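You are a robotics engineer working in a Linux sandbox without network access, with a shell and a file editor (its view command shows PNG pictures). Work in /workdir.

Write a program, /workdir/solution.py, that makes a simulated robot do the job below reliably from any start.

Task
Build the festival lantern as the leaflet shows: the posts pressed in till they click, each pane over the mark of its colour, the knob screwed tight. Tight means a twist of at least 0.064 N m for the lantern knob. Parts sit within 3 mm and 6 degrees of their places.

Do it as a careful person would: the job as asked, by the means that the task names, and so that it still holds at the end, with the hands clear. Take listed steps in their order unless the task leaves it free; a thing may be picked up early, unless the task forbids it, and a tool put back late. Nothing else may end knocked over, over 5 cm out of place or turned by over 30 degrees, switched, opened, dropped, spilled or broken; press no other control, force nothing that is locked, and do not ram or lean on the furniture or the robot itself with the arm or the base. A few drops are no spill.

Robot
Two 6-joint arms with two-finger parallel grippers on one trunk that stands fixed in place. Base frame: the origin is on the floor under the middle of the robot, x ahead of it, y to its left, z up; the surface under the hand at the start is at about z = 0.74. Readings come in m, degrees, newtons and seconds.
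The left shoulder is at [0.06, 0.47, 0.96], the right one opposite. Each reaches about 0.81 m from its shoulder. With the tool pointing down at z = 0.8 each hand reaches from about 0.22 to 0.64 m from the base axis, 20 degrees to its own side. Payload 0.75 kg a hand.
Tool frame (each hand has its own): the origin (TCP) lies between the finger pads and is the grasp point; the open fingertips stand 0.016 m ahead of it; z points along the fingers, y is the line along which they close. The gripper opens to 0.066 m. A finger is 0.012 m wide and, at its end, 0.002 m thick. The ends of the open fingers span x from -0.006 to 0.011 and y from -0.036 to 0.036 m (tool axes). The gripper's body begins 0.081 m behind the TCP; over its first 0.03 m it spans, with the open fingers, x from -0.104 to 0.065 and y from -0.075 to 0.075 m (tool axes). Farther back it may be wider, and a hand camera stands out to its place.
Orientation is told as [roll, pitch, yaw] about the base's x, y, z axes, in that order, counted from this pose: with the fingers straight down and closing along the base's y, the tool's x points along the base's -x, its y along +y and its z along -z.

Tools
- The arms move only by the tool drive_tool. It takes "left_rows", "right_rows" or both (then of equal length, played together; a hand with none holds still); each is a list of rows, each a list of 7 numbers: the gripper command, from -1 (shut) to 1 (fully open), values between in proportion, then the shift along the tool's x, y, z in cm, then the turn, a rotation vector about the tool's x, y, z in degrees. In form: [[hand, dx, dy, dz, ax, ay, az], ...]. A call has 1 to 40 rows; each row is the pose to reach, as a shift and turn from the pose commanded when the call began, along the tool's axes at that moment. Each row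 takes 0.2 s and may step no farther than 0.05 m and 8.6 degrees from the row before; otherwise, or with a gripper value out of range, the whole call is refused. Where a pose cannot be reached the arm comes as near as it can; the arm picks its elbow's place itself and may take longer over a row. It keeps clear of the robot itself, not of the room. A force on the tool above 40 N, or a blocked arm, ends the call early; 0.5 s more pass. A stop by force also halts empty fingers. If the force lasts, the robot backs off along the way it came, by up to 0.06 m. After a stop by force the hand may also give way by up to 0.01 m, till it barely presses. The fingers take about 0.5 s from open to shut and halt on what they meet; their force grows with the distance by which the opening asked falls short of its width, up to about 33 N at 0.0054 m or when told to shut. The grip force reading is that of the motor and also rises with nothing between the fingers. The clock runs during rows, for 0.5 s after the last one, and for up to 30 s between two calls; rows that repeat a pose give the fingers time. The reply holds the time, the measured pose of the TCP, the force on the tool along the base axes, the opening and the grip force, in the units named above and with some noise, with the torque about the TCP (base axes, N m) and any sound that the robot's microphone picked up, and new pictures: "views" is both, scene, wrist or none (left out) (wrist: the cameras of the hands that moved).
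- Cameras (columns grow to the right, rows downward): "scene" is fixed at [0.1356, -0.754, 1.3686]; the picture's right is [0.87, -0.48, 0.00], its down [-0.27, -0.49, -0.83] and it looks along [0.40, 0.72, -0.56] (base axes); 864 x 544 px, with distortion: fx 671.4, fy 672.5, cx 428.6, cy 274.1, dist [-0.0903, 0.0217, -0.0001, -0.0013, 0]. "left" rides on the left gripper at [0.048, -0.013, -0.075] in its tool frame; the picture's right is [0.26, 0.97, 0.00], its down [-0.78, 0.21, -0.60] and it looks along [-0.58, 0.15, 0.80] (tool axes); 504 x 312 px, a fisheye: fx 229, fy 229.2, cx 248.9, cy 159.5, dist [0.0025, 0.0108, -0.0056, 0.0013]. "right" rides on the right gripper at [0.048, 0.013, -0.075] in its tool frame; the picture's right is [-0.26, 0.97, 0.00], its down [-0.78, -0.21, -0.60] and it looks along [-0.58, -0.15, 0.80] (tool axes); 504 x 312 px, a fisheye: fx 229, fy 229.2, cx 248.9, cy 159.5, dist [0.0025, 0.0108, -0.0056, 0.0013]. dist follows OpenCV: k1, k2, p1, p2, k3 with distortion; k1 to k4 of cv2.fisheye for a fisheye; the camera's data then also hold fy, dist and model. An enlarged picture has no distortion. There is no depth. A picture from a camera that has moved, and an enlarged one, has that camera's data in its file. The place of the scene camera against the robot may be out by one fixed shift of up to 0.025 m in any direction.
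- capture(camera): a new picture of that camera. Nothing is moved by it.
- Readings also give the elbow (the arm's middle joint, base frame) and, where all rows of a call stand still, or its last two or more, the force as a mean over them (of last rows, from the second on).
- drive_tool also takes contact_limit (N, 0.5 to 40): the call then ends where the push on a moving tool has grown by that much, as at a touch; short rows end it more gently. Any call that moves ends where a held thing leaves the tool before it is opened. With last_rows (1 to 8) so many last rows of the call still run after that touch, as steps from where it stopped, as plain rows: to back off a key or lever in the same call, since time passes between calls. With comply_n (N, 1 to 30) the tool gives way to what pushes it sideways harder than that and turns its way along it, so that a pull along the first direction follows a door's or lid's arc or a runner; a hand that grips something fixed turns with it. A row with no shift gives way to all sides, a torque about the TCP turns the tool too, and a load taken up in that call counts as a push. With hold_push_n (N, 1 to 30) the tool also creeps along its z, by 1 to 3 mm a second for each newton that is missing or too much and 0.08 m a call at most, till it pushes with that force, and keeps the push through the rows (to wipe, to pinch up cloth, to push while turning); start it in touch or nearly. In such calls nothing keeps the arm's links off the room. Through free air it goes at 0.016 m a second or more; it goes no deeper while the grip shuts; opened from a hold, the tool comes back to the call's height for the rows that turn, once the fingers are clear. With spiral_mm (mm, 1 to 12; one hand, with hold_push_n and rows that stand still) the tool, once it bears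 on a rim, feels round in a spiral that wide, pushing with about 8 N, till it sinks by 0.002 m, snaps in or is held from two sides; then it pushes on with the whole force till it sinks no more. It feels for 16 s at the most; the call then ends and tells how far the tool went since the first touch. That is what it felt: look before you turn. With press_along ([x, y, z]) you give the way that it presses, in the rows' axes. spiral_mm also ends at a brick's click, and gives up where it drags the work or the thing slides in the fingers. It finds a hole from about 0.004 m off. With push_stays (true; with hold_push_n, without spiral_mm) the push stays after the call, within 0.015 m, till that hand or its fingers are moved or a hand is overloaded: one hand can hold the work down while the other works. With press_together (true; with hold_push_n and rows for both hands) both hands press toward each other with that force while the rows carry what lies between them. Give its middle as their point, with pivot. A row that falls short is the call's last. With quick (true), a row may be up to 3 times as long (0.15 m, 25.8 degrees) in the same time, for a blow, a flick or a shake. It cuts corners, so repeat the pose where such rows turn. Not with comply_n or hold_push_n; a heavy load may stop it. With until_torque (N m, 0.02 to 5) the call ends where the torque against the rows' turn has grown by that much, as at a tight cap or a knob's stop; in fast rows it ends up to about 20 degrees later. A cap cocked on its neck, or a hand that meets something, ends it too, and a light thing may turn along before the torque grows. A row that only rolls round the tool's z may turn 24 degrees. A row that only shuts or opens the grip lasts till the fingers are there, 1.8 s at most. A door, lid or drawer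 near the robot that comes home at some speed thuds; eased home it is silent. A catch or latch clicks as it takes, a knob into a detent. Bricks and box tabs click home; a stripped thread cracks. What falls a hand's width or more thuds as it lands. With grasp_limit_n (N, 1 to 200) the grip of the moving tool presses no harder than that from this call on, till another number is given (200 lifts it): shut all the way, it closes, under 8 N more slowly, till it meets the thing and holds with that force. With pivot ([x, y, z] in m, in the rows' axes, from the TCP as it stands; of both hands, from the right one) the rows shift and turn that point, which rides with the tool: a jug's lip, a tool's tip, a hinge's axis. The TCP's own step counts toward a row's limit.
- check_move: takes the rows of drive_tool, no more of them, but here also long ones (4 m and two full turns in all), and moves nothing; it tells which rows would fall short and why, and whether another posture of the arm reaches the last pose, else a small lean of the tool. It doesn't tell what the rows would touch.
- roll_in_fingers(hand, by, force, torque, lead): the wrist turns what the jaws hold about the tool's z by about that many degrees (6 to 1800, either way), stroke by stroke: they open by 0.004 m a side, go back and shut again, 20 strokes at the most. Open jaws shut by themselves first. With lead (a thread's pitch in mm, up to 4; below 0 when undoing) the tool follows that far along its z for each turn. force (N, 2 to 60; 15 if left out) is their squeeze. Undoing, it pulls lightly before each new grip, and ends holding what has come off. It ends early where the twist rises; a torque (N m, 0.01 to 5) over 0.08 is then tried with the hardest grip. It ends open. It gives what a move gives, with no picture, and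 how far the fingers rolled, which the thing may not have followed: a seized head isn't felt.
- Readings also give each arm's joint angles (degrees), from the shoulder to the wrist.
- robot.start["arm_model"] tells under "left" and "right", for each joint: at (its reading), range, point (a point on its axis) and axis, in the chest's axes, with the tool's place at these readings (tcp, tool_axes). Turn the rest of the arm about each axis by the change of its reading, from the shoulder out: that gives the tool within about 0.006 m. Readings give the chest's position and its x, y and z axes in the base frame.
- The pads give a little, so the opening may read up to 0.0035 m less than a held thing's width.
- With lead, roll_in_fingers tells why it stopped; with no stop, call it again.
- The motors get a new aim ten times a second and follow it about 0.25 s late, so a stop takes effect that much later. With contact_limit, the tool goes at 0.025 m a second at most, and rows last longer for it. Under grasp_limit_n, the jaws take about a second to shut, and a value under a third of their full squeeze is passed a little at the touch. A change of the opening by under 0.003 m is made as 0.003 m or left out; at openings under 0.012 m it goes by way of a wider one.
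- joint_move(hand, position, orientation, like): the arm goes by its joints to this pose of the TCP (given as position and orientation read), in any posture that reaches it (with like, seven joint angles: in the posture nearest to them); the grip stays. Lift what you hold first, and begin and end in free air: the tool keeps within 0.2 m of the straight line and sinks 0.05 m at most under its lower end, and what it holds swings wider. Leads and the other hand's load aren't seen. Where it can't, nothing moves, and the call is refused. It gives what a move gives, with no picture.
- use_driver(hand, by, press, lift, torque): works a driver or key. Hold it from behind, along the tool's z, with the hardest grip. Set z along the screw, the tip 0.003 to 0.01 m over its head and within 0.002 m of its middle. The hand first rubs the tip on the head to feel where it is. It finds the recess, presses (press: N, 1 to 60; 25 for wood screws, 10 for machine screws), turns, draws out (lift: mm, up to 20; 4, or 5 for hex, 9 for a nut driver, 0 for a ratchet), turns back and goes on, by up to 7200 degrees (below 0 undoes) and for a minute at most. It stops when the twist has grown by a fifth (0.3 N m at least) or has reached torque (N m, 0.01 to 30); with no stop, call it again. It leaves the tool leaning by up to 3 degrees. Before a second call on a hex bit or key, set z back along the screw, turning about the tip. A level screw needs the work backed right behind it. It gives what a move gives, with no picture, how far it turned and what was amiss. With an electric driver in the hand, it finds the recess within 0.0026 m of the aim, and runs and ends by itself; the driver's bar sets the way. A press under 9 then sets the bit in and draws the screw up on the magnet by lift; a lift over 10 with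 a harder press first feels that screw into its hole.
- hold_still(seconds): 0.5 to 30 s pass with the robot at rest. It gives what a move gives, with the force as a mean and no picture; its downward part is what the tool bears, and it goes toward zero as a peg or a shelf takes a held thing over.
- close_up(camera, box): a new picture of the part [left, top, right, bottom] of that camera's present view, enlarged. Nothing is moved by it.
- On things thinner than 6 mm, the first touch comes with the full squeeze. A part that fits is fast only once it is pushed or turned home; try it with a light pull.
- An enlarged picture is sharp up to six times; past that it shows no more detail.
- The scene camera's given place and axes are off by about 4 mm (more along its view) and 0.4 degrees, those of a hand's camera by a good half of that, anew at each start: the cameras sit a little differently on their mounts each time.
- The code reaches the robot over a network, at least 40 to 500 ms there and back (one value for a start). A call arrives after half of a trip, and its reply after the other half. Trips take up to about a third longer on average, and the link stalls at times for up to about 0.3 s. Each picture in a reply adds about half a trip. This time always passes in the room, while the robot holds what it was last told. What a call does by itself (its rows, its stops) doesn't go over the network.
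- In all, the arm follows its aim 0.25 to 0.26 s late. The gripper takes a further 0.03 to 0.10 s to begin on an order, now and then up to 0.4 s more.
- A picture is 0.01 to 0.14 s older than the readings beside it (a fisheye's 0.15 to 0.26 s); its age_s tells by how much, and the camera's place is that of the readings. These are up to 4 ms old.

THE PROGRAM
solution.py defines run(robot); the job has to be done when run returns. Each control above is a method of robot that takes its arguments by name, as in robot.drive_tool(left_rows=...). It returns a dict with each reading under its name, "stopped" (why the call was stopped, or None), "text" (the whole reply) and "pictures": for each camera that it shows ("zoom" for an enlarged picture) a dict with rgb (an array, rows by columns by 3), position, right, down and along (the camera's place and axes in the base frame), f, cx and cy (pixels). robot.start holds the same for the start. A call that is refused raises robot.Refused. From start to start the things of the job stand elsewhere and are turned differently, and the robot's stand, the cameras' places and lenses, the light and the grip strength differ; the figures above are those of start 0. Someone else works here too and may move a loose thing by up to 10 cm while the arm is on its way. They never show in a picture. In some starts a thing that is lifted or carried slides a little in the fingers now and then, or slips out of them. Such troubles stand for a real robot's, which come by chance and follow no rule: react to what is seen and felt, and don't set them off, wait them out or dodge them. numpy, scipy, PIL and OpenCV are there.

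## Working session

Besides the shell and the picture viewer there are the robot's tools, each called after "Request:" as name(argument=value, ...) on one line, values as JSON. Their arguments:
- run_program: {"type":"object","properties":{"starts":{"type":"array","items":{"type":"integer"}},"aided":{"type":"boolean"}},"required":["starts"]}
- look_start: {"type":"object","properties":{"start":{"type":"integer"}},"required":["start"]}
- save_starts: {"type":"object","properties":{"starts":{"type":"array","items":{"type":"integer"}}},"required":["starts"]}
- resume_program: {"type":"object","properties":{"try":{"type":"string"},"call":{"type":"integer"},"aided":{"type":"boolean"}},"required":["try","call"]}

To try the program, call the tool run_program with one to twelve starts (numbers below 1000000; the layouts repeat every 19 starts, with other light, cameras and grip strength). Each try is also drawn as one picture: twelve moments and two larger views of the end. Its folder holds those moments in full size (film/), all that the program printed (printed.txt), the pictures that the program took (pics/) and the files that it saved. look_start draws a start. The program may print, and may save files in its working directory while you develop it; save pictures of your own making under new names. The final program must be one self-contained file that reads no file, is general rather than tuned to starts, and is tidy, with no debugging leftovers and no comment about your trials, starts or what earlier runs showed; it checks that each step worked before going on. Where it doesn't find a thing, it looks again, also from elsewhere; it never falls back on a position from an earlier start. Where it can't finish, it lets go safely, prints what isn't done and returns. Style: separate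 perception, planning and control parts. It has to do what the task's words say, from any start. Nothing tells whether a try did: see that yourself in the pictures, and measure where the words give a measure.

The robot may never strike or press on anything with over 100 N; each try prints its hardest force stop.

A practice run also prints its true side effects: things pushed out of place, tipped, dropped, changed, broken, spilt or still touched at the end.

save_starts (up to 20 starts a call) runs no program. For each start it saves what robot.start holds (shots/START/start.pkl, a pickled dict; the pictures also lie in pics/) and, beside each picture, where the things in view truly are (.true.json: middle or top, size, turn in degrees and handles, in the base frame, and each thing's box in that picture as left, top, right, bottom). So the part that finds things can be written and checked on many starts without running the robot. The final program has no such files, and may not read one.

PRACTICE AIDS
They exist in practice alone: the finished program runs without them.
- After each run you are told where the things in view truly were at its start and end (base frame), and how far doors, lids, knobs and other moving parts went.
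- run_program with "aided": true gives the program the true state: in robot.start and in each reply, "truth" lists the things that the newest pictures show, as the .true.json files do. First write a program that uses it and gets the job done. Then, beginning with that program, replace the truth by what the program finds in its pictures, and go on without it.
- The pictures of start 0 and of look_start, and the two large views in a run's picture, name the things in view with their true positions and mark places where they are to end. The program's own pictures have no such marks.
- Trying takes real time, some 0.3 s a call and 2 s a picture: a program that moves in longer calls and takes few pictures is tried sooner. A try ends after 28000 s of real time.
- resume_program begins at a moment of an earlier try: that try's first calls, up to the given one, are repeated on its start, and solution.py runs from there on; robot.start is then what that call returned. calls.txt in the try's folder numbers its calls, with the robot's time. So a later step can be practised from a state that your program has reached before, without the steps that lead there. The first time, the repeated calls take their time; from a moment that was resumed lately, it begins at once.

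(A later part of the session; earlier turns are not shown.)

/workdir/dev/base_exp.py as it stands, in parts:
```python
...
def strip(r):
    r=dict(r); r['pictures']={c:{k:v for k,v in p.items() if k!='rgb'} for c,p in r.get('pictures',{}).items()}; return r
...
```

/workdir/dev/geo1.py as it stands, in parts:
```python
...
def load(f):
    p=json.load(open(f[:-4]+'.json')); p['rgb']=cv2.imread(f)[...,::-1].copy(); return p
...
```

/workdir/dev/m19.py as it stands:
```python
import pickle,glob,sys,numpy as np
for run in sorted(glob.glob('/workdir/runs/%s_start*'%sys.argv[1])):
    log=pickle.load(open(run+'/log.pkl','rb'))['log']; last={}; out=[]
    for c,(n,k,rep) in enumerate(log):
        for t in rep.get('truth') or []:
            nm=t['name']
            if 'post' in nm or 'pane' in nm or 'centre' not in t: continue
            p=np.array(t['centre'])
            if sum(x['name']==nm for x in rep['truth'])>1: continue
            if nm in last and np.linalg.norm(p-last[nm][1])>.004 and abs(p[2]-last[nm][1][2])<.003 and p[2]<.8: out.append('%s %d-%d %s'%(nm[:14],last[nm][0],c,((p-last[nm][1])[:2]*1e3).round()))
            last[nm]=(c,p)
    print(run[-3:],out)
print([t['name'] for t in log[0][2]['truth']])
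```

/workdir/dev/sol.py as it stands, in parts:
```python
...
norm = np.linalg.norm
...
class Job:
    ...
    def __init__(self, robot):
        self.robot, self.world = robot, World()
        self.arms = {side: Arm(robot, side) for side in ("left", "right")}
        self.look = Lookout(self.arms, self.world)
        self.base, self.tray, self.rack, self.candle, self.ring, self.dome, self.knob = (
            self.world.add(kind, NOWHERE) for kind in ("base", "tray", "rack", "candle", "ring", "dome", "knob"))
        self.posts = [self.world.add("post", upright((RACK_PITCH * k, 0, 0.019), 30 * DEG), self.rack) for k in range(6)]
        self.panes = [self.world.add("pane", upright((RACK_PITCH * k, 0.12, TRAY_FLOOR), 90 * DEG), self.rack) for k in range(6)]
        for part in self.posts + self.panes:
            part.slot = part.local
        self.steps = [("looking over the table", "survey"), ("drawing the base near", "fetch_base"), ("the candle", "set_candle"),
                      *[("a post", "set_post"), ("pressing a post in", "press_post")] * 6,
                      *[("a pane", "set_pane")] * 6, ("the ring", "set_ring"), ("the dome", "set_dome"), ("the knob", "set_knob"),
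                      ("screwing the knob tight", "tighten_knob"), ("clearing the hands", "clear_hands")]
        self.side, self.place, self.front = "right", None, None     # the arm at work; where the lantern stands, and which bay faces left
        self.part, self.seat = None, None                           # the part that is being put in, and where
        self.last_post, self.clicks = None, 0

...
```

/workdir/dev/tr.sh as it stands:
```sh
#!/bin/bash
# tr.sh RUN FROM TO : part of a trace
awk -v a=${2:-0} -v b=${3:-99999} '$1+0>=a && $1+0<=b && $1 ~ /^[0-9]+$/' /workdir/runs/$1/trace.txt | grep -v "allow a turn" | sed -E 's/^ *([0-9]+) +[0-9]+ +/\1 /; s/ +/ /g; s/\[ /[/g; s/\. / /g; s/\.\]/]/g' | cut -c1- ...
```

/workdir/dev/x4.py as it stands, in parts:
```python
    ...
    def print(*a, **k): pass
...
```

Request:
run_program(starts=[116,118,122,123,124,125], aided=true)

```text
start 116: the program ran to its end; ended at 888 s after 527 calls; force stops 0; side effects: none; picture: runs/023_start116/film.png
truly, at the start (base frame, m): lantern base middle [0.372, -0.033, 0.751], turned -175.0 degrees; electric candle middle [0.586, -0.356, 0.769], turned -114.0 degrees; pink lantern pane middle [0.401, 0.279, 0.796], turned -85.0 degrees; orange lantern pane middle [0.263, 0.266, 0.796], turned -85.0 degrees; teal lantern pane middle [0.446, 0.284, 0.796], turned -85.0 degrees; pink lantern pane middle [0.492, 0.288, 0.796], turned -85.0 degrees; orange lantern pane middle [0.355, 0.275, 0.796], turned -85.0 degrees; teal lantern pane middle [0.309, 0.271, 0.796], turned -85.0 degrees; lantern crown ring middle [0.312, -0.34, 0.757], turned -90.0 degrees; lantern dome middle [0.448, -0.34, 0.776], turned -90.0 degrees; lantern post middle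 [0.274, 0.147, 0.81], turned -85.0 degrees; lantern post middle [0.32, 0.151, 0.81], turned -85.0 degrees; lantern post middle [0.366, 0.156, 0.81], turned -85.0 degrees; lantern post middle [0.412, 0.16, 0.81], turned -85.0 degrees; lantern post middle [0.458, 0.164, 0.81], turned -85.0 degrees; lantern post middle [0.503, 0.168, 0.81], turned -85.0 degrees
truly, at the end (base frame, m): lantern base middle [0.32, -0.012, 0.751], turned 24.0 degrees; pink lantern pane middle [0.288, -0.055, 0.814], turned 144.0 degrees; orange lantern pane middle [0.342, -0.062, 0.814], turned -156.0 degrees; teal lantern pane middle [0.267, -0.006, 0.814], turned -96.0 degrees; pink lantern pane middle [0.352, 0.032, 0.814], turned -36.0 degrees; orange lantern pane middle [0.298, 0.036, 0.814], turned 24.0 degrees; teal lantern pane middle [0.374, -0.019, 0.814], turned 84.0 degrees; lantern crown ring middle [0.32, -0.013, 0.873], turned -37.0 degrees; lantern dome middle [0.319, -0.014, 0.904], turned -45.0 degrees; lantern post middle [0.27, 0.024, 0.813], turned 24.0 degrees; lantern post middle [0.327, 0.049, 0.813], turned 23.0 degrees; lantern post middle [0.264, -0.037, 0.813], turned 23.0 degrees; lantern post middle [0.377, 0.013, 0.813], turned 24.0 degrees; lantern post middle [0.314, -0.074, 0.813], turned 24.0 degrees; lantern post middle [0.37, -0.049, 0.813], turned 84.0 degrees; lantern knob middle [0.443, -0.443, 0.758], turned -56.0 degrees
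ution.py", line 1840, in take
    raise Trouble(f"the {thing.kind} is out of reach")
<run_path>.Trouble: the knob is out of reach

left to do 3 ['527:the knob is out of reach']
real 1900 s pics 126 cpu 137

start 118: the program ran to its end; ended at 1407 s after 674 calls; force stops 0; side effects: none; picture: runs/023_start118/film.png
truly, at the start (base frame, m): lantern base middle [0.314, 0.054, 0.751], turned -107.0 degrees; electric candle middle [0.535, -0.259, 0.769], turned 61.0 degrees; pink lantern pane middle [0.364, 0.379, 0.796], turned -94.0 degrees; orange lantern pane middle [0.226, 0.39, 0.796], turned -94.0 degrees; teal lantern pane middle [0.41, 0.376, 0.796], turned -94.0 degrees; pink lantern pane middle [0.456, 0.372, 0.796], turned -94.0 degrees; orange lantern pane middle [0.318, 0.383, 0.796], turned -94.0 degrees; teal lantern pane middle [0.272, 0.386, 0.796], turned -94.0 degrees; lantern crown ring middle [0.262, -0.24, 0.757], turned -90.0 degrees; lantern dome middle [0.398, -0.24, 0.776], turned -90.0 degrees; lantern post middle [0.217, 0.27, 0.81], turned -94.0 degrees; lantern post middle [0.263, 0.266, 0.81], turned -94.0 degrees; lantern post middle [0.309, 0.263, 0.81], turned -94.0 degrees; lantern post middle [0.355, 0.259, 0.81], turned -94.0 degrees; lantern post middle [0.401, 0.256, 0.81], turned -94.0 degrees; lantern post middle [0.447, 0.252, 0.81], turned -94.0 degrees
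truly, at the end (base frame, m): lantern base middle [0.289, -0.004, 0.751], turned 22.0 degrees; pink lantern pane middle [0.256, -0.047, 0.814], turned 143.0 degrees; orange lantern pane middle [0.309, -0.054, 0.814], turned 22.0 degrees; teal lantern pane middle [0.236, 0.004, 0.814], turned -97.0 degrees; pink lantern pane middle [0.322, 0.039, 0.814], turned -38.0 degrees; orange lantern pane middle [0.269, 0.045, 0.814], turned 22.0 degrees; teal lantern pane middle [0.343, -0.012, 0.814], turned 82.0 degrees; lantern crown ring middle [0.289, -0.005, 0.873], turned -98.0 degrees; lantern dome middle [0.289, -0.006, 0.904], turned -124.0 degrees; lantern post middle [0.298, 0.057, 0.813], turned 23.0 degrees; lantern post middle [0.24, 0.034, 0.813], turned 17.0 degrees; lantern post middle [0.347, 0.019, 0.813], turned 22.0 degrees; lantern post middle [0.232, -0.028, 0.813], turned 22.0 degrees; lantern post middle [0.338, -0.042, 0.813], turned 22.0 degrees; lantern post middle [0.281, -0.066, 0.813], turned 24.0 degrees; lantern knob middle [0.289, -0.006, 0.938], turned -85.0 degrees
left to do 0 []
real 3221 s pics 153 cpu 156

start 122: the program ran to its end; ended at 1180 s after 696 calls; force stops 0; side effects: none; picture: runs/023_start122/film.png
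truly, at the start (base frame, m): lantern base middle [0.404, 0.092, 0.751], turned 29.0 degrees; electric candle middle [0.666, -0.153, 0.769], turned -180.0 degrees; pink lantern pane middle [0.45, 0.416, 0.796], turned -89.0 degrees; orange lantern pane middle [0.312, 0.414, 0.796], turned -89.0 degrees; teal lantern pane middle [0.496, 0.417, 0.796], turned -89.0 degrees; pink lantern pane middle [0.542, 0.418, 0.796], turned -89.0 degrees; orange lantern pane middle [0.404, 0.416, 0.796], turned -89.0 degrees; teal lantern pane middle [0.358, 0.415, 0.796], turned -89.0 degrees; lantern crown ring middle [0.362, -0.19, 0.757], turned -90.0 degrees; lantern dome middle [0.376, -0.371, 0.772], turned -40.0 degrees; lantern post middle [0.314, 0.294, 0.81], turned -89.0 degrees; lantern post middle [0.36, 0.295, 0.81], turned -89.0 degrees; lantern post middle [0.406, 0.296, 0.81], turned -89.0 degrees; lantern post middle [0.452, 0.297, 0.81], turned -89.0 degrees; lantern post middle [0.498, 0.297, 0.81], turned -89.0 degrees; lantern post middle [0.544, 0.298, 0.81], turned -89.0 degrees
truly, at the end (base frame, m): lantern base middle [0.294, 0.024, 0.751], turned -156.0 degrees; electric candle middle [0.294, 0.023, 0.783], turned 123.0 degrees; pink lantern pane middle [0.263, -0.02, 0.814], turned 145.0 degrees; orange lantern pane middle [0.315, -0.026, 0.814], turned -156.0 degrees; teal lantern pane middle [0.241, 0.03, 0.814], turned -96.0 degrees; pink lantern pane middle [0.325, 0.068, 0.814], turned -36.0 degrees; orange lantern pane middle [0.271, 0.073, 0.814], turned 24.0 degrees; teal lantern pane middle [0.347, 0.018, 0.814], turned 85.0 degrees; lantern crown ring middle [0.294, 0.023, 0.873], turned -36.0 degrees; lantern dome middle [0.294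, 0.022, 0.904], turned -25.0 degrees; lantern post middle [0.243, 0.06, 0.813], turned 24.0 degrees; lantern post middle [0.3, 0.085, 0.813], turned 24.0 degrees; lantern post middle [0.237, -0.002, 0.813], turned 25.0 degrees; lantern post middle [0.35, 0.049, 0.813], turned 23.0 degrees; lantern post middle [0.287, -0.038, 0.813], turned 25.0 degrees; lantern post middle [0.344, -0.013, 0.813], turned 24.0 degrees
left to do 0 []
real 2762 s pics 151 cpu 156

start 123: the program ran to its end; ended at 1118 s after 648 calls; force stops 0; side effects: none; picture: runs/023_start123/film.png
truly, at the start (base frame, m): lantern base middle [0.282, -0.071, 0.751], turned 20.0 degrees; electric candle middle [0.483, -0.266, 0.769], turned 124.0 degrees; pink lantern pane middle [0.361, 0.22, 0.796], turned -92.0 degrees; orange lantern pane middle [0.223, 0.225, 0.796], turned -92.0 degrees; teal lantern pane middle [0.407, 0.218, 0.796], turned -92.0 degrees; pink lantern pane middle [0.453, 0.216, 0.796], turned -92.0 degrees; orange lantern pane middle [0.315, 0.222, 0.796], turned -92.0 degrees; teal lantern pane middle [0.269, 0.224, 0.796], turned -92.0 degrees; lantern crown ring middle [0.262, -0.39, 0.757], turned -90.0 degrees; lantern dome middle [0.398, -0.39, 0.776], turned -90.0 degrees; lantern post middle [0.218, 0.105, 0.81], turned -92.0 degrees; lantern post middle [0.264, 0.104, 0.81], turned -92.0 degrees; lantern post middle [0.31, 0.102, 0.81], turned -92.0 degrees; lantern post middle [0.356, 0.1, 0.81], turned -92.0 degrees; lantern post middle [0.402, 0.098, 0.81], turned -92.0 degrees; lantern post middle [0.448, 0.096, 0.81], turned -92.0 degrees
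truly, at the end (base frame, m): lantern base middle [0.291, -0.044, 0.751], turned -160.0 degrees; electric candle middle [0.291, -0.044, 0.783], turned -15.0 degrees; pink lantern pane middle [0.256, -0.086, 0.814], turned 140.0 degrees; orange lantern pane middle [0.31, -0.095, 0.814], turned -160.0 degrees; teal lantern pane middle [0.238, -0.035, 0.814], turned -100.0 degrees; pink lantern pane middle [0.326, -0.002, 0.814], turned -40.0 degrees; orange lantern pane middle [0.273, 0.007, 0.814], turned 20.0 degrees; teal lantern pane middle [0.344, -0.053, 0.814], turned 81.0 degrees; lantern crown ring middle [0.291, -0.045, 0.873], turned -40.0 degrees; lantern dome middle [0.291, -0.046, 0.904], turned -65.0 degrees; lantern post middle [0.244, -0.004, 0.813], turned 20.0 degrees; lantern post middle [0.302, 0.017, 0.813], turned 20.0 degrees; lantern post middle [0.233, -0.065, 0.813], turned 20.0 degrees; lantern post middle [0.339, -0.084, 0.813], turned 81.0 degrees; lantern knob middle [0.291, -0.046, 0.938], turned 52.0 degrees; blue roof tray middle [0.315, -0.39, 0.746], turned -90.0 degrees
left to do 0 []
real 2643 s pics 150 cpu 152

start 124: the program ran to its end; ended at 1190 s after 680 calls; force stops 0; side effects: none; picture: runs/023_start124/film.png
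truly, at the start (base frame, m): lantern base middle [0.301, -0.003, 0.751], turned -170.0 degrees; electric candle middle [0.536, -0.252, 0.769], turned 10.0 degrees; pink lantern pane middle [0.404, 0.312, 0.796], turned -92.0 degrees; orange lantern pane middle [0.266, 0.317, 0.796], turned -92.0 degrees; teal lantern pane middle [0.45, 0.31, 0.796], turned -92.0 degrees; pink lantern pane middle [0.495, 0.308, 0.796], turned -92.0 degrees; orange lantern pane middle [0.358, 0.314, 0.796], turned -92.0 degrees; teal lantern pane middle [0.312, 0.315, 0.796], turned -92.0 degrees; lantern crown ring middle [0.312, -0.29, 0.757], turned -90.0 degrees; lantern dome middle [0.456, -0.365, 0.777], turned 155.0 degrees; lantern post middle [0.261, 0.197, 0.81], turned -92.0 degrees; lantern post middle [0.307, 0.195, 0.81], turned -92.0 degrees; lantern post middle [0.353, 0.194, 0.81], turned -92.0 degrees; lantern post middle [0.399, 0.192, 0.81], turned -92.0 degrees; lantern post middle [0.445, 0.19, 0.81], turned -92.0 degrees; lantern post middle [0.491, 0.188, 0.81], turned -92.0 degrees
truly, at the end (base frame, m): lantern base middle [0.3, -0.005, 0.751], turned 23.0 degrees; electric candle middle [0.3, -0.005, 0.784], turned -126.0 degrees; pink lantern pane middle [0.268, -0.048, 0.814], turned 144.0 degrees; orange lantern pane middle [0.321, -0.054, 0.814], turned -156.0 degrees; teal lantern pane middle [0.247, 0.002, 0.814], turned -97.0 degrees; pink lantern pane middle [0.332, 0.039, 0.814], turned -37.0 degrees; orange lantern pane middle [0.279, 0.044, 0.814], turned 24.0 degrees; teal lantern pane middle [0.354, -0.012, 0.814], turned 83.0 degrees; lantern crown ring middle [0.3, -0.006, 0.873], turned -37.0 degrees; lantern dome middle [0.3,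 -0.007, 0.904], turned 143.0 degrees; lantern post middle [0.251, 0.032, 0.813], turned 19.0 degrees; lantern post middle [0.308, 0.057, 0.813], turned 23.0 degrees; lantern post middle [0.243, -0.029, 0.813], turned 23.0 degrees; lantern post middle [0.357, 0.02, 0.813], turned 23.0 degrees; lantern post middle [0.293, -0.066, 0.813], turned 23.0 degrees; lantern post middle [0.35, -0.042, 0.813], turned 83.0 degrees
left to do 0 []
real 2672 s pics 155 cpu 161

start 125: the program ran to its end; ended at 1303 s after 679 calls; force stops 0; side effects: none; picture: runs/023_start125/film.png
truly, at the start (base frame, m): lantern base middle [0.378, -0.059, 0.751], turned -171.0 degrees; electric candle middle [0.455, -0.252, 0.773], turned -90.0 degrees; pink lantern pane middle [0.386, 0.272, 0.796], turned -82.0 degrees; orange lantern pane middle [0.25, 0.253, 0.796], turned -82.0 degrees; teal lantern pane middle [0.432, 0.278, 0.796], turned -82.0 degrees; pink lantern pane middle [0.478, 0.284, 0.796], turned -82.0 degrees; orange lantern pane middle [0.341, 0.266, 0.796], turned -82.0 degrees; teal lantern pane middle [0.295, 0.259, 0.796], turned -82.0 degrees; lantern crown ring middle [0.312, -0.34, 0.757], turned -90.0 degrees; lantern dome middle [0.448, -0.34, 0.776], turned -90.0 degrees; lantern post middle [0.266, 0.134, 0.81], turned -82.0 degrees; lantern post middle [0.311, 0.14, 0.81], turned -82.0 degrees; lantern post middle [0.357, 0.147, 0.81], turned -82.0 degrees; lantern post middle [0.402, 0.153, 0.81], turned -82.0 degrees; lantern post middle [0.448, 0.159, 0.81], turned -82.0 degrees; lantern post middle [0.494, 0.165, 0.81], turned -82.0 degrees
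truly, at the end (base frame, m): lantern base middle [0.318, -0.014, 0.751], turned 25.0 degrees; electric candle middle [0.318, -0.014, 0.783], turned 94.0 degrees; pink lantern pane middle [0.287, -0.059, 0.814], turned 144.0 degrees; orange lantern pane middle [0.341, -0.063, 0.814], turned 24.0 degrees; teal lantern pane middle [0.265, -0.01, 0.814], turned -95.0 degrees; pink lantern pane middle [0.349, 0.03, 0.814], turned -36.0 degrees; orange lantern pane middle [0.296, 0.035, 0.814], turned 25.0 degrees; teal lantern pane middle [0.371, -0.02, 0.814], turned 85.0 degrees; lantern crown ring middle [0.318, -0.015, 0.873], turned -35.0 degrees; lantern dome middle [0.318, -0.017, 0.904], turned -92.0 degrees; lantern post middle [0.324, 0.047, 0.813], turned 26.0 degrees; lantern post middle [0.268, 0.022, 0.813], turned 22.0 degrees; lantern post middle [0.374, 0.011, 0.813], turned 24.0 degrees; lantern post middle [0.262, -0.04, 0.813], turned 23.0 degrees; lantern post middle [0.369, -0.05, 0.813], turned 25.0 degrees; lantern post middle [0.312, -0.076, 0.813], turned 88.0 degrees
left to do 0 []
real 2958 s pics 154 cpu 154
```

```bash
cd /workdir && grep -n "knob\|tray" runs/023_start116/trace.txt | cut -c1-170 | head -20; tail -22 runs/023_start116/trace.txt | cut -c1-170 | head -12; for r in 118 122 123 124 125; do grep -c RAISE runs/023_start$r/trace.txt; done; cd dev; python3 m19.py 023 | cut -c1-200; cat lib.py | head -70
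```

```text
57:  46   110   > recognise right tray
58:  46   110    fit#28 tray pic 46 share 0.93 n 115 [-0.9  0.4  2.3  0.3 -0.5 -0.1] at [ 365.1 -341.6  742.3]
59:  46   110    fit#29 tray pic 46 share 0.70 n 82 [ 0.2  0.6  1.9  0.  -0.1 -0.1] at [ 345.2 -341.4  741.9]
60:  46   110    fit#30 tray pic 46 share 0.63 n 70 [ 3.   0.4  2.3  0.2 -0.2 -0. ] at [ 426.  -341.6  742.3]
61:  47   110    fit#31 tray pic 47 share 0.89 n 105 [ 3.1  1.2  1.5 -1.6  0.5  0. ] at [ 368.2 -340.4  743.8]
78:  49   110   > recognise right knob
79:  49   110    fit#41 knob pic 46 share 0.67 n 39 [ 0.   1.7 -0.3  0.  -0.  -0. ] at [ 447.  -445.3  741.7]
80:  50   110    fit#42 knob pic 50 share 0.54 n 32 [ 0.2  1.5 -0.3  1.7 -0.3 -0. ] at [ 447.3 -443.8  741.4]
815: 527   888 > set_knob
816: 527   888  > mount right knob
817: 527   888   > take right knob
818: 527   888    RAISE Trouble the knob is out of reach
832:  File "solution.py", line 2028, in set_knob
833:    self.mount("right", self.knob, self.dome.local @ shift(z=THREAD_TOP))
846:<run_path>.Trouble: the knob is out of reach
  File "solution.py", line 2114, in work
    getattr(self, self.steps[0][1])()
    ~~~~~~~~~~~~~~~~~~~~~~~~~~~~~~~^^
  File "solution.py", line 2193, in g
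    try: r = f(self, *a, **k)
             ~^^^^^^^^^^^^^^^
  File "solution.py", line 2028, in set_knob
    self.mount("right", self.knob, self.dome.local @ shift(z=THREAD_TOP))
    ~~~~~~~~~~^^^^^^^^^^^^^^^^^^^^^^^^^^^^^^^^^^^^^^^^^^^^^^^^^^^^^^^^^^^
  File "solution.py", line 2193, in g
    try: r = f(self, *a, **k)
             ~^^^^^^^^^^^^^^^
0
0
0
0
0
116 ['lantern base 61-62 [-50.  17.]', 'lantern base 62-63 [-6.  0.]', 'lantern base 381-382 [ 5. -5.]', 'electric candl 381-382 [ 5. -6.]', 'lantern base 394-395 [-1.  7.]', 'electric candl 394-395 [
118 ['lantern base 63-64 [-18. -49.]', 'lantern base 406-407 [ 3. -6.]', 'electric candl 406-407 [ 3. -6.]', 'lantern base 421-422 [-5. -4.]', 'electric candl 421-422 [-6. -4.]']
122 ['lantern base 59-60 [-108.  -65.]', 'lantern base 418-419 [-3. -4.]', 'electric candl 418-419 [-2. -4.]']
123 ['lantern base 59-60 [ 0. 22.]', 'lantern base 60-61 [4. 4.]', 'lantern base 391-392 [ 2. -5.]', 'electric candl 391-392 [ 0. -6.]', 'lantern base 406-407 [2. 4.]', 'electric candl 406-407 [2. 4.]
124 ['lantern base 62-63 [-4.  1.]', 'lantern base 420-421 [ 6. -4.]', 'electric candl 420-421 [ 6. -4.]']
125 ['lantern base 58-59 [-50.  35.]', 'lantern base 59-60 [-20.  10.]', 'lantern base 409-410 [ 5. -1.]', 'electric candl 409-410 [ 5. -1.]', 'lantern base 422-423 [1. 4.]', 'electric candl 422-423 [
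['lantern base', 'electric candle', 'pink lantern pane', 'orange lantern pane', 'teal lantern pane', 'pink lantern pane', 'orange lantern pane', 'teal lantern pane', 'lantern crown ring', 'lantern dom
import pickle,json,glob,os,sys,time
from sol import *
np.set_printoptions(suppress=True,precision=2,linewidth=200)
class Fake: pass
class Run:
    def __init__(s,folder,recal=False):
        s.folder=folder if os.path.isdir(folder) else '/workdir/runs/'+folder
        d=pickle.load(open(s.folder+'/log.pkl','rb')); s.log,s.meta,s.moves,s.notes,s.fits=d['log'],d['pics'],d['moves'],d['notes'],d.get('fits')
        s.files=[f for f in sorted(glob.glob(s.folder+'/pics/*.png'),key=lambda f:int(os.path.basename(f).split('_')[0])) if not os.path.basename(f).startswith('000_')]
        st=dict(s.log[0][2])
        if 'arm_model' not in st or 'left' not in st['pictures'] or 'right' not in st['pictures']: st=pickle.load(open('/workdir/shots/%d/start.pkl'%(int(s.folder.split('start')[-1].split('_')[0])%19),'rb'))
        for c in st['pictures']: st['pictures'][c]['rgb']=np.zeros((312,504,3))
        r=Fake(); r.start=st; s.arms={k:Arm(r,k) for k in ('left','right')}
        s.recal=recal
        for n in s.notes:
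            if isinstance(n[0],str) and n[0]=='cal':
                for k,(o,m) in n[1].items(): s.arms[k].chain.offsets,s.arms[k].chain.mount=o,m
        s.byfile={}
        js=[json.load(open(f[:-4]+'.json')) for f in s.files]; j=0
        for m in s.meta:
            for k in range(j,len(js)):
                if abs(js[k]['f']-m['f'])<1e-6 and abs(js[k]['cx']-m['cx'])<1e-6 and norm(np.array(js[k]['position'])-m['position'])<1e-6:
                    m['file']=s.files[k]; m['json']=js[k]; j=k+1; s.byfile[int(os.path.basename(s.files[k]).split('_')[0])]=m; break
    def pic(s,n=None,index=None):
        m=s.byfile[n] if index is None else s.meta[index]; d=dict(m['json']); d['rgb']=cv2.imread(m['file'])[...,::-1].copy(); a=s.arms[m['side']]
        tool=a.chain.pose(m['q']) if s.recal else m['tool']
        p=Picture(d,tool@a.chain.mount if s.recal else m['pose'],a.fingers(tool,m['opening'])); p.q,p.tool,p.opening,p.name=m['q'],tool,m['opening'],os.path.basename(m['file']); return p
def ray(p,uv):
    m=(np.array(uv,float)-p.lens.centre)/p.lens.focal
    if p.lens.fisheye is not None:
        m=least_squares(lambda a:p.lens.project(np.r_[unit(a)*np.sin(norm(a)),np.cos(norm(a))])-uv,m).x
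        return p.pose[:3,:3]@np.r_[unit(m)*np.sin(norm(m)),np.cos(norm(m))]
    return unit(p.pose[:3,:3]@np.r_[m,1])
def on_z(p,uv,z):
    d=ray(p,uv); return p.eye+d*(z-p.eye[2])/d[2]
def tri(obs):
    A=0;b=0
    for p,uv in obs:
        d=ray(p,uv); M=np.eye(3)-np.outer(d,d); A=A+M; b=b+M@p.eye
    x=np.linalg.solve(A,b); return x,[round(norm(np.cross(x-p.eye,ray(p,uv)))*1e3,2) for p,uv in obs]
def ortho(p,o,ex,ey,xr,yr,px,grid=5):
    xs=np.arange(xr[0],xr[1],1/px); ys=np.arange(yr[1],yr[0],-1/px); X,Y=np.meshgrid(xs,ys)
    P=np.array(o)+X[...,None]*1e-3*np.array(ex)+Y[...,None]*1e-3*np.array(ey)
    im=cv2.remap(p.rgb,p.project(P).astype('f4'),None,cv2.INTER_CUBIC).clip(0,255).astype('u1')[...,::-1].copy()
    if grid:
        ov=im.copy()
        for x in range(int(np.ceil(xr[0]/grid))*grid,int(xr[1])+1,grid): u=int(round((x-xr[0])*px)); cv2.line(ov,(u,0),(u,len(ys)),(255,255,255)); cv2.putText(im,str(x),(u+2,12),0,.4,(0,255,255)); cv2.putText(ov,str(x),(u+2,12),0,.4,(0,255,255))
        for y in range(int(np.ceil(yr[0]/grid))*grid,int(yr[1])+1,grid): v=int(round((yr[1]-y)*px)); cv2.line(ov,(0,v),(len(xs),v),(255,255,255)); cv2.putText(im,str(y),(2,v-2),0,.4,(0,255,255)); cv2.putText(ov,str(y),(2,v-2),0,.4,(0,255,255))
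        im=cv2.addWeighted(im,.7,ov,.3,0)
    return im
def side(p,o,xr,yr,px,grid=5):
    d=unit((np.array(o)-p.eye)*[1,1,0]); return ortho(p,o,np.cross(d,UP),UP,xr,yr,px,grid)
def draw(p,items,scale=1.,others=(),bright=1.):
    im=cv2.resize((p.rgb*bright).clip(0,255)[...,::-1].astype('u1'),None,fx=scale,fy=scale,interpolation=cv2.INTER_CUBIC)
    for k,(sh,T) in enumerate(items):
        pts=apply(T,sh.edges(apply(inv(T),p.eye))[0]); ok=p.shows(pts,others)
        for u in p.project(pts[ok]): cv2.circle(im,tuple(int(round(v)) for v in ((u+.5)*scale-.5)*8),6,[(0,255,0),(255,255,0),(0,255,255)][k%3],-1,cv2.LINE_AA,3)
    cv2.putText(im,getattr(p,'name',''),(3,14),0,.5,(0,255,0),1)
    return im
def save(ims,name='a',cols=None):
    cols=cols or len(ims); rows=[]
    for i in range(0,len(ims),cols):
        g=ims[i:i+cols]; h=max(a.shape[0] for a in g); rows.append(np.hstack([np.pad(a,((0,h-a.shape[0]),(0,4),(0,0))) for a in g]))
    w=max(r.shape[1] for r in rows); cv2.imwrite(f'/workdir/tmp/{name}.png',np.vstack([np.pad(r,((0,4),(0,w-r.shape[1]),(0,0))) for r in rows]))
```

View /workdir/runs/023_start116/film.png

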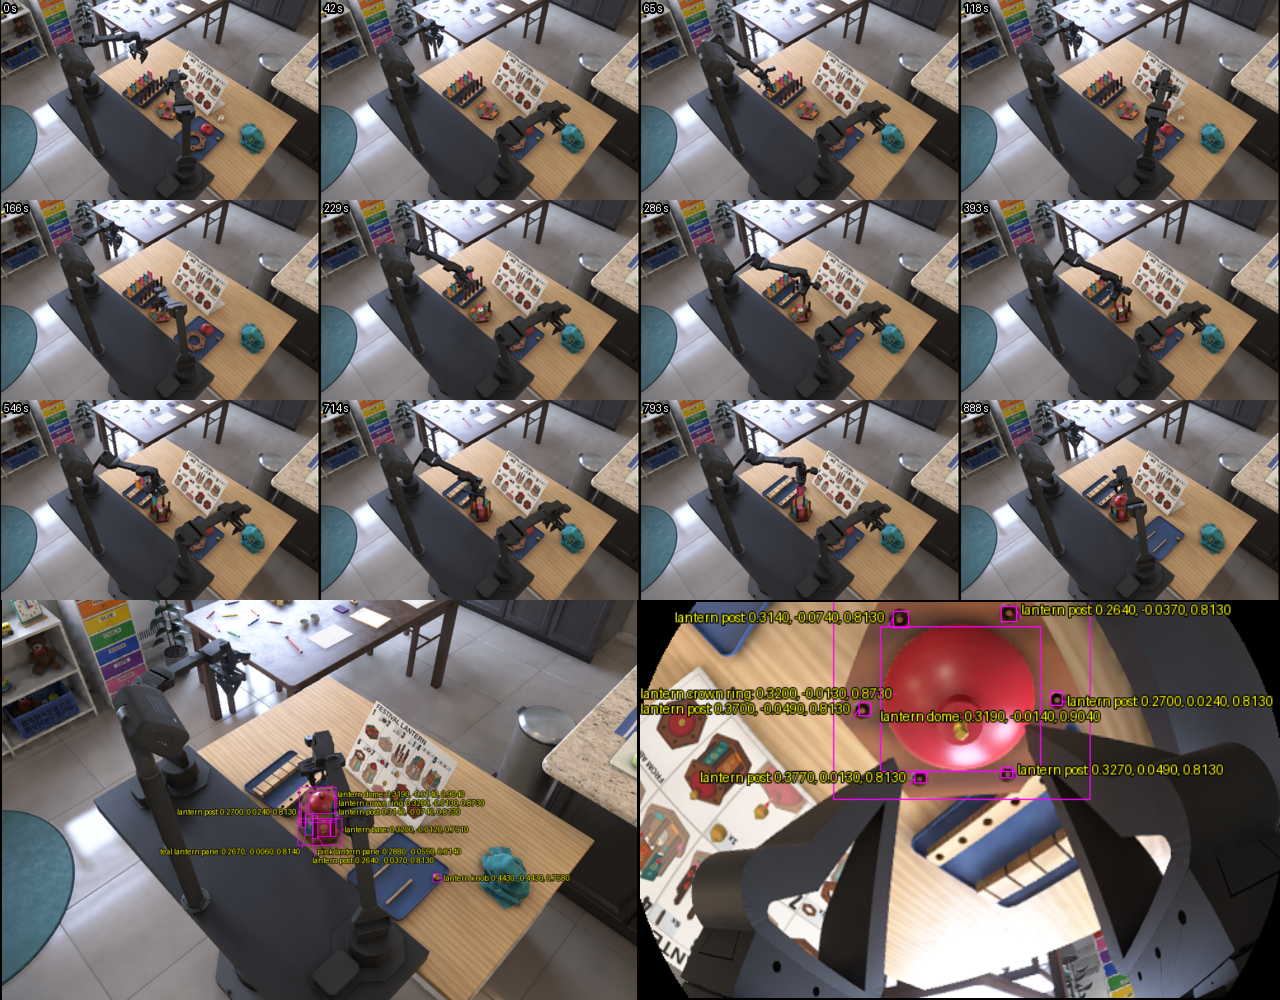

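```bash
cd /workdir/dev && python3 fits.py 023_start116 31 41 42 && cat fits.py && cat m32.py
```

```text
# fits.py RUN n1 n2 ... : overlays of fits -> tmp/a.png
from lib import *
r=Run(sys.argv[1]); ims=[]
for n in sys.argv[2:]:
    raw=n.endswith('r'); f=r.fits[int(n.rstrip('r'))]; p=r.pic(index=f['index'][0]); p.name+=' #%s %.2f'%(n,f['share'])
    ims.append(draw(p,[] if raw else [(Group([(SHAPES[k],T) for k,T in f['members']]),f['pose'])],1.2 if len(sys.argv)<6 else .9 if len(sys.argv)<11 else .72,[(SHAPES[k],T) for k,T in f['others'] if k],1.15))
save(ims,cols=min(len(ims),4 if len(ims)<9 else 5))
# re-run logged fits with the present code: m32.py RUN:n[:sz] ...
from lib import *
for a in sys.argv[1:]:
    run,n,*o=a.split(':'); r=Run(run); f=r.fits[int(n)]; p=r.pic(index=f['index'][0]); cov=f['cov'].copy()
    if o: cov[2,2]=(float(o[0])*MM)**2
    t=time.time(); g=fit_slid(p,Group([(SHAPES[k],T) for k,T in f['members']]),f['expected'],cov,[(SHAPES[k],T) for k,T in f['others'] if k],())
    print(a,'%.2f -> %.2f'%(f['share'],g.share),f['pose'][:3,3]*1e3,g.pose[:3,3]*1e3,'%.1f s'%(time.time()-t))
```

View /workdir/tmp/a.png

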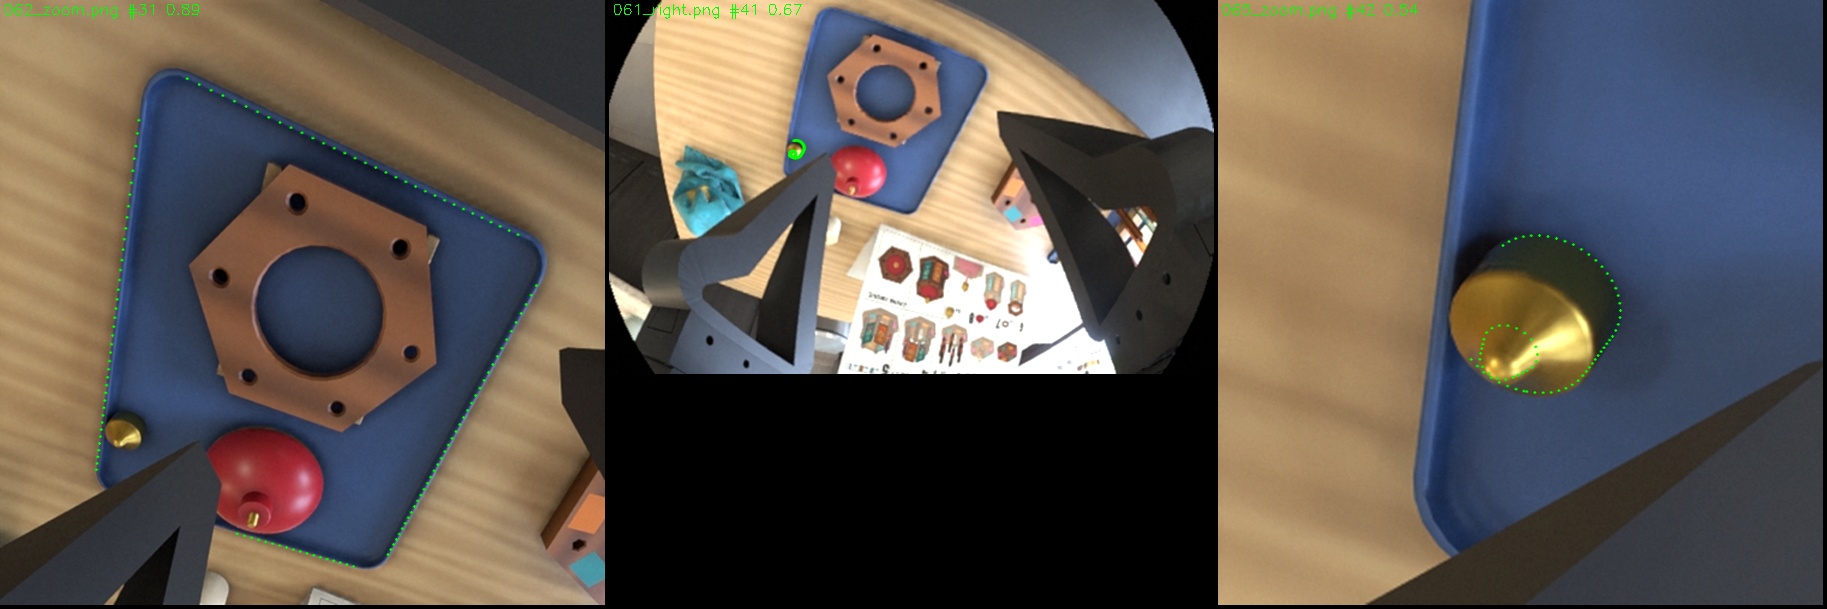

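```bash
cd /workdir/dev && cat > m33.py <<'E'
# final errors of finished aided runs: m33.py BATCH..
from lib import *
import collections
for b in sys.argv[1:]:
  for d in sorted(glob.glob('/workdir/runs/%s_*'%b)):
    log=pickle.load(open(d+'/log.pkl','rb'))['log']
    T=[r['truth'] for _,_,r in log if r.get('truth')]
    if not T: continue
    if b==sys.argv[1] and d.endswith('118'): print(T[-1][0])
    out=[]
    hist=[]
    for t in T:
        base=[x for x in t if x['name']=='lantern base']
        if not base: continue
        c=np.array(base[0]['middle']); y=base[0]['turn'] if 'turn' in base[0] else None
        hist.append((c,t))
    print(d[-12:],len(hist))
E
python3 m33.py 023 2>&1 | cut -c1-600 | head; ls /workdir/runs/023_start118 /workdir/runs/023_start118/film | head -40
```

```text
Traceback (most recent call last):
  File "/workdir/dev/m33.py", line 15, in <module>
    c=np.array(base[0]['middle']); y=base[0]['turn'] if 'turn' in base[0] else None
               ~~~~~~~^^^^^^^^^^
KeyError: 'middle'
/workdir/runs/023_start118:
calls.txt
film
film.png
log.pkl
pics
printed.txt
solution.py
trace.txt

/workdir/runs/023_start118/film:
00_0s.png
01_41s.png
02_104s.png
03_159s.png
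04_220s.png
05_346s.png
06_475s.png
07_735s.png
08_863s.png
09_1016s.png
10_1253s.png
11_1407s.png
```

```bash
cd /workdir/dev && cat m19.py && python3 - <<'E'
import pickle
log=pickle.load(open('/workdir/runs/023_start118/log.pkl','rb'))['log']
T=[r['truth'] for _,_,r in log if r.get('truth')]
print(T[-1][:2])
E
```

```text
import pickle,glob,sys,numpy as np
for run in sorted(glob.glob('/workdir/runs/%s_start*'%sys.argv[1])):
    log=pickle.load(open(run+'/log.pkl','rb'))['log']; last={}; out=[]
    for c,(n,k,rep) in enumerate(log):
        for t in rep.get('truth') or []:
            nm=t['name']
            if 'post' in nm or 'pane' in nm or 'centre' not in t: continue
            p=np.array(t['centre'])
            if sum(x['name']==nm for x in rep['truth'])>1: continue
            if nm in last and np.linalg.norm(p-last[nm][1])>.004 and abs(p[2]-last[nm][1][2])<.003 and p[2]<.8: out.append('%s %d-%d %s'%(nm[:14],last[nm][0],c,((p-last[nm][1])[:2]*1e3).round()))
            last[nm]=(c,p)
    print(run[-3:],out)
print([t['name'] for t in log[0][2]['truth']])
[{'name': 'lantern base', 'centre': [0.289, -0.004, 0.751], 'size': [0.176, 0.152, 0.022], 'yaw': 22.0, 'tilt': 0, 'foot_top_z': [0.74, 0.762]}, {'name': 'electric candle', 'centre': [0.289, -0.004, 0.783], 'size': [0.038, 0.038, 0.058], 'yaw': -77.0, 'tilt': 0, 'foot_top_z': [0.754, 0.812]}]
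```

```bash
cd /workdir/dev && cat > m33.py <<'E'
# yaw errors of seated posts over time: m33.py BATCH..
import pickle,glob,sys,numpy as np
for b in sys.argv[1:]:
  for d in sorted(glob.glob('/workdir/runs/%s_*'%b)):
    log=pickle.load(open(d+'/log.pkl','rb'))['log']; H={}
    for c,(_,_,r) in enumerate(log):
        t=r.get('truth') or []
        base=[x for x in t if x['name']=='lantern base']
        if not base or 'centre' not in base[0]: continue
        B=np.array(base[0]['centre']); y=base[0]['yaw']
        for x in t:
            if x['name']=='lantern post' and abs(x['centre'][2]-.813)<.0011 and np.linalg.norm((x['centre']-B)[:2])<.066:
                v=x['centre']-B; k=int(round((np.degrees(np.arctan2(v[1],v[0]))-y)/60))%6
                H.setdefault(k,[]).append((c,(x['yaw']-y+30)%60-30,x['tilt']))
    print(d[-12:],'  '.join('%+.0f>%+.0f'%(h[0][1],h[-1][1]) for k,h in sorted(H.items(),key=lambda kv:kv[1][0][0])),'max tilt',max([h[-1][2] for h in H.values()] or [0]))
E
python3 m33.py 020 021 022 023
```

```text
020_start101 +0>+0  +0>-1  +0>+0  +0>+1  +0>+0  +0>+1 max tilt 0
020_start104 +0>+0  +1>+0  +0>-1  +0>+2  +0>-3  +0>-1 max tilt 0
020_start111 +0>+0  +0>+1  +0>-1  +0>+1  -1>+0  -1>+0 max tilt 0
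020_start112 +1>-2  +0>-2  +0>+0  -1>+2  -1>+0  -1>+0 max tilt 0
020_start113 +1>+0  +1>+0  +0>+0  +0>+0  +0>-2  +0>+1 max tilt 0
020_start114 -1>+0 max tilt 0
021_start101 +0>+1  +0>+1  +0>+0  +0>+3  +0>+1  +0>+0 max tilt 0
021_start104 +1>+0  +0>+0  +0>-6  +0>-1  +0>-4  +0>-1 max tilt 0
021_start114 +0>-1  +0>+1  +0>+2  +0>+2  +0>+2  -1>-1 max tilt 0
021_start115 +0>-2  +0>-1  +1>+1  +0>+0  +0>-2  +0>-3 max tilt 0
021_start116 +0>+0  -1>+0  +0>+2  -1>+0  +0>-5  +0>+0 max tilt 0
021_start117 +1>+0  +0>+0  +0>+0  +0>+0  +0>-1  +1>-1 max tilt 0
022_start101 +0>+0  +0>-1  +0>+0  +0>+0  +0>-1  +0>+2 max tilt 0
022_start116 +0>+0  +0>+0  +0>-1  +0>+0  +0>+0  +0>+0 max tilt 0
022_start118 +0>+1  +0>+0  +0>+0  +1>+0  +0>+0 max tilt 0
022_start119 +0>+0  +1>+0  -1>-1  -1>-1  -1>-2  +0>+0 max tilt 0
022_start120 +0>+1  +0>+2  +0>+0  +0>-1  +0>-1  +0>+0 max tilt 0
022_start121 -1>+0  -1>+0  +0>+0  +0>-1  +0>+0  +0>+0 max tilt 0
023_start116 +0>+0  +0>-1  +0>-1  +0>+0  +0>+0  -1>+0 max tilt 0
023_start118 +0>+1  +1>-5  -1>+0  +0>+0  +0>+0  +0>+2 max tilt 0
023_start122 +0>+0  +0>+0  +0>+1  +0>-1  +0>+1  -1>+0 max tilt 0
023_start123 +0>+0  +0>+0  +0>+0  +0>+0  +0>-1  -1>+1 max tilt 0
023_start124 +0>-4  +0>+0  +0>+0  +0>+0  +0>+0  -1>+0 max tilt 0
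023_start125 +0>+1  +0>-3  +0>-1  +0>-2  +1>+0  +0>+3 max tilt 0
```

```bash
cd /workdir/dev && cat > m34.py <<'E'
# when do seated posts twist: m34.py BATCH..
import pickle,glob,sys,numpy as np
for b in sys.argv[1:]:
  for d in sorted(glob.glob('/workdir/runs/%s_*'%b)):
    log=pickle.load(open(d+'/log.pkl','rb'))['log']; H={}
    steps=[(int(l.split()[0]),' '.join(l.split()[3:])) for l in open(d+'/trace.txt') if l[:4].strip().isdigit() and l.split()[2:3]==['>'] and l.split()[3] in ('set_post','press_post','set_pane','haul','set_ring','set_dome','set_knob','tighten_knob','lower')]
    for c,(_,_,r) in enumerate(log):
        t=r.get('truth') or []
        base=[x for x in t if x['name']=='lantern base']
        if not base or 'centre' not in base[0] or not r.get('pictures'): continue
        B=np.array(base[0]['centre']); y=base[0]['yaw']
        for x in t:
            if x['name']=='lantern post' and abs(x['centre'][2]-.813)<.0011 and np.linalg.norm((x['centre']-B)[:2])<.066:
                v=x['centre']-B; k=int(round((np.degrees(np.arctan2(v[1],v[0]))-y)/60))%6
                H.setdefault(k,[]).append((c,(x['yaw']-y+30)%60-30))
    out=[]
    for k,h in H.items():
        for (c0,a),(c1,e) in zip(h,h[1:]):
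            if abs(e-a)>=3: out.append('p%d %d-%d %+.0f>%+.0f %s'%(k,c0,c1,a,e,[s for c,s in steps if c<c1][-1].replace('lower ','')))
    if out: print(d[-12:],'; '.join(out))
E
python3 m34.py 020 021 022 023
```

```text
020_start104 p0 170-182 +2>-1 press_post; p1 265-278 +1>-2 press_post
021_start101 p0 226-240 -1>+3 press_post
021_start104 p0 175-187 -1>-6 press_post; p1 256-269 +1>-4 press_post
021_start114 p3 228-240 -1>+2 press_post
021_start116 p4 245-257 -3>-6 press_post
022_start101 p1 296-311 +0>+3 press_post
023_start118 p2 160-172 +0>-5 press_post
023_start124 p2 124-136 +1>-4 press_post
023_start125 p2 170-184 +0>-3 press_post
```

```bash
cd /workdir/dev && W=150 ./tr.sh 023_start118 150 173; python3 - <<'E'
import pickle,numpy as np
log=pickle.load(open('/workdir/runs/023_start118/log.pkl','rb'))['log']
for c in range(150,200):
    n,k,r=log[c]
    if r.get('pictures'): print(c,[(x['centre'],x['yaw'],x['tilt']) for x in r['truth'] if x['name']=='lantern post' and x['centre'][1]<.1])
E
```

```text
150 settle miss 0.49 calls 2 wl -0.37 q [61 42 63 -2 63 -2]
151 sink [-1.2 2.2 -0.6] F [-2.1 2.5 0 ]
151 height 7.4
151 < enter True
152 creep 5 miss [0.6 -1 1.7 -0.2 -0.1 0 ] F [-2 1.2 3 ] op 16.3
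152 height 0.7
153 bear_down 10 at [347.7 -30.9 856 ] F [1.4 -2.3 9.9] op 16.3
154 press clicks 1 calls 2
154 height 0.8
154 < lower True
156 move_fingers op 37.6 f 0
157 creep 9 miss [0.4 0.7 -0.4 -0.2 -0 0 ] F [0.5 -0.1 -1.8] op 37.6
157 > check_seated left post
158 fit#69 base pic 158 share 0.97 n 165 [0.1 0 0.1 -0 -0.1 -0 ] at [293.3 4.5 762.4]
158 > sits_right left post
158 fit#70 post pic 158 share 0.80 n 215 [-0.2 0.5 0.6 0.2 0 -0.1] at [345.9 -27.6 762.9]
158 < sits_right True
158 CKPT a post
158 > press_post
158 > grasp left post 0.0130 0.0255
159 go [346.7 -27.3 903.6] [60 39 60 -1 69 -2]
160 fit#71 post pic 160 share 0.82 n 231 [-0.2 0.5 0.6 0.2 0.1 0 ] at [345.9 -27.7 762.9]
161 creep 1 miss [-0.1 -0.6 0.6 -0.1 -0 0.1] F [3.4 -7.1 -0.6] op 12.5
162 creep 2 miss [-0.3 -0.6 0.3 -0.2 -0 -0.2] F [0.5 -1.8 0.8] op 12.5
162 settle miss 0.97 calls 0 wl -0.37 q [60 40 62 -1 66 -3]
163 sink [-1.3 0.6 0.9] F [-1.5 2.6 1.5]
164 move_fingers op 6.8 f 33
165 bear_down 13 at [345.2 -27.3 885.1] F [1.6 -0.7 12.3] op 6.8
166 bear_down 18 at [345 -26.6 885.1] F [0.5 -1.2 16.9] op 6.8
167 ! drive_tool {'heard': 'snap'}
167 bear_down 23 at [345.1 -25.9 883.8] F [2.4 -6.2 20.8] op 6.8
168 press clicks 2 calls 4
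170 move_fingers op 29.6 f 0
171 creep 5 miss [0.7 -0.6 0.7 -0 -0 -0.1] F [0.4 0.1 -1.4] op 29.6
171 > check_seated left post
172 fit#72 base pic 172 share 0.96 n 169 [-0.1 0.2 0.2 -0 -0 0.2] at [293.2 4.8 762.6]
172 > sits_right left post
172 fit#73 post pic 172 share 0.84 n 224 [0.1 0.1 -0.9 0.1 -0.1 -4.1] at [346.2 -27.5 761.7]
172 < sits_right True
172 CKPT pressing a post in
172 > set_post
172 > mount left post
172 > take left post
172 > grasp left post 0.0380 0.0540
173 go [314.1 259 914.3] [40 2 119 -1 59 35]
158 [([0.291, -0.057, 0.813], -151.0, 0), ([0.346, -0.028, 0.814], -152.0, 0)]
160 [([0.291, -0.057, 0.813], -151.0, 0), ([0.346, -0.028, 0.814], -152.0, 0)]
172 [([0.292, -0.057, 0.813], -150.0, 0), ([0.346, -0.027, 0.813], -156.0, 0)]
174 [([0.292, -0.057, 0.813], -150.0, 0), ([0.346, -0.027, 0.813], -156.0, 0)]
182 [([0.292, -0.057, 0.813], -150.0, 0), ([0.346, -0.027, 0.813], -156.0, 0)]
184 [([0.292, -0.057, 0.813], -150.0, 0), ([0.346, -0.027, 0.813], -156.0, 0), ([0.238, -0.027, 0.854], -152.0, 1)]
185 [([0.292, -0.057, 0.813], -150.0, 0), ([0.346, -0.027, 0.813], -156.0, 0), ([0.238, -0.027, 0.854], -152.0, 1)]
197 [([0.292, -0.057, 0.813], -150.0, 0), ([0.346, -0.027, 0.813], -156.0, 0), ([0.239, -0.025, 0.814], -152.0, 0)]
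199 [([0.292, -0.057, 0.813], -150.0, 0), ([0.346, -0.027, 0.813], -156.0, 0), ([0.239, -0.025, 0.814], -152.0, 0)]
```

```bash
cd /workdir/dev && cat > m35.py <<'E'
# yaw history of seated posts: m35.py RUN..
import pickle,glob,sys,numpy as np,itertools
for d in sys.argv[1:]:
    d='/workdir/runs/'+d
    log=pickle.load(open(d+'/log.pkl','rb'))['log']; H={}
    print(d[-12:],'snaps',[c for c,(_,_,r) in enumerate(log) if 'snap' in str(r.get('heard'))])
    for c,(_,_,r) in enumerate(log):
        t=r.get('truth') or []
        base=[x for x in t if x['name']=='lantern base']
        if not base or 'centre' not in base[0] or not r.get('pictures'): continue
        B=np.array(base[0]['centre']); y=base[0]['yaw']
        for x in t:
            if x['name']=='lantern post' and abs(x['centre'][2]-.813)<.0011 and np.linalg.norm((x['centre']-B)[:2])<.066:
                v=x['centre']-B; k=int(round((np.degrees(np.arctan2(v[1],v[0]))-y)/60))%6
                H.setdefault(k,[]).append((c,(x['yaw']-y+30)%60-30))
    for k,h in H.items():
        if max(abs(v) for _,v in h)>=3: print('  p%d'%k,' '.join('%d:%+.0f'%(next(g)[0],v) for v,g in itertools.groupby(h,key=lambda x:x[1])))
E
python3 m35.py 021_start104 021_start116 021_start115 023_start118 023_start124 023_start125 021_start101
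```

```text
021_start104 snaps [114, 142, 182, 219, 264, 302]
  p0 173:-1 187:-6 224:-5 332:-6 376:-5 391:-6 499:-5 522:-6
  p1 254:+1 269:-4
021_start116 snaps [121, 145, 185, 209, 252, 294]
  p4 243:-3 257:-6 299:-5 398:-6 414:-5
021_start115 snaps [131, 175, 213, 240, 278, 321]
  p2 309:-2 375:-3 399:-2 413:-3
023_start118 snaps [129, 167, 207, 249, 274, 313]
  p2 158:+0 172:-5 476:-4 503:-5
023_start124 snaps [131, 171, 212, 251, 295, 333]
  p2 122:+1 136:-4
023_start125 snaps [137, 179, 208, 249, 272, 311]
  p2 168:+0 184:-3 277:-2 300:-3 316:-2 428:-3 542:-2 613:-3 632:-2 643:-3
  p4 300:+4 428:+3 542:+4 652:+3
021_start101 snaps [115, 160, 192, 235, 282, 328]
  p0 224:-1 240:+3
```

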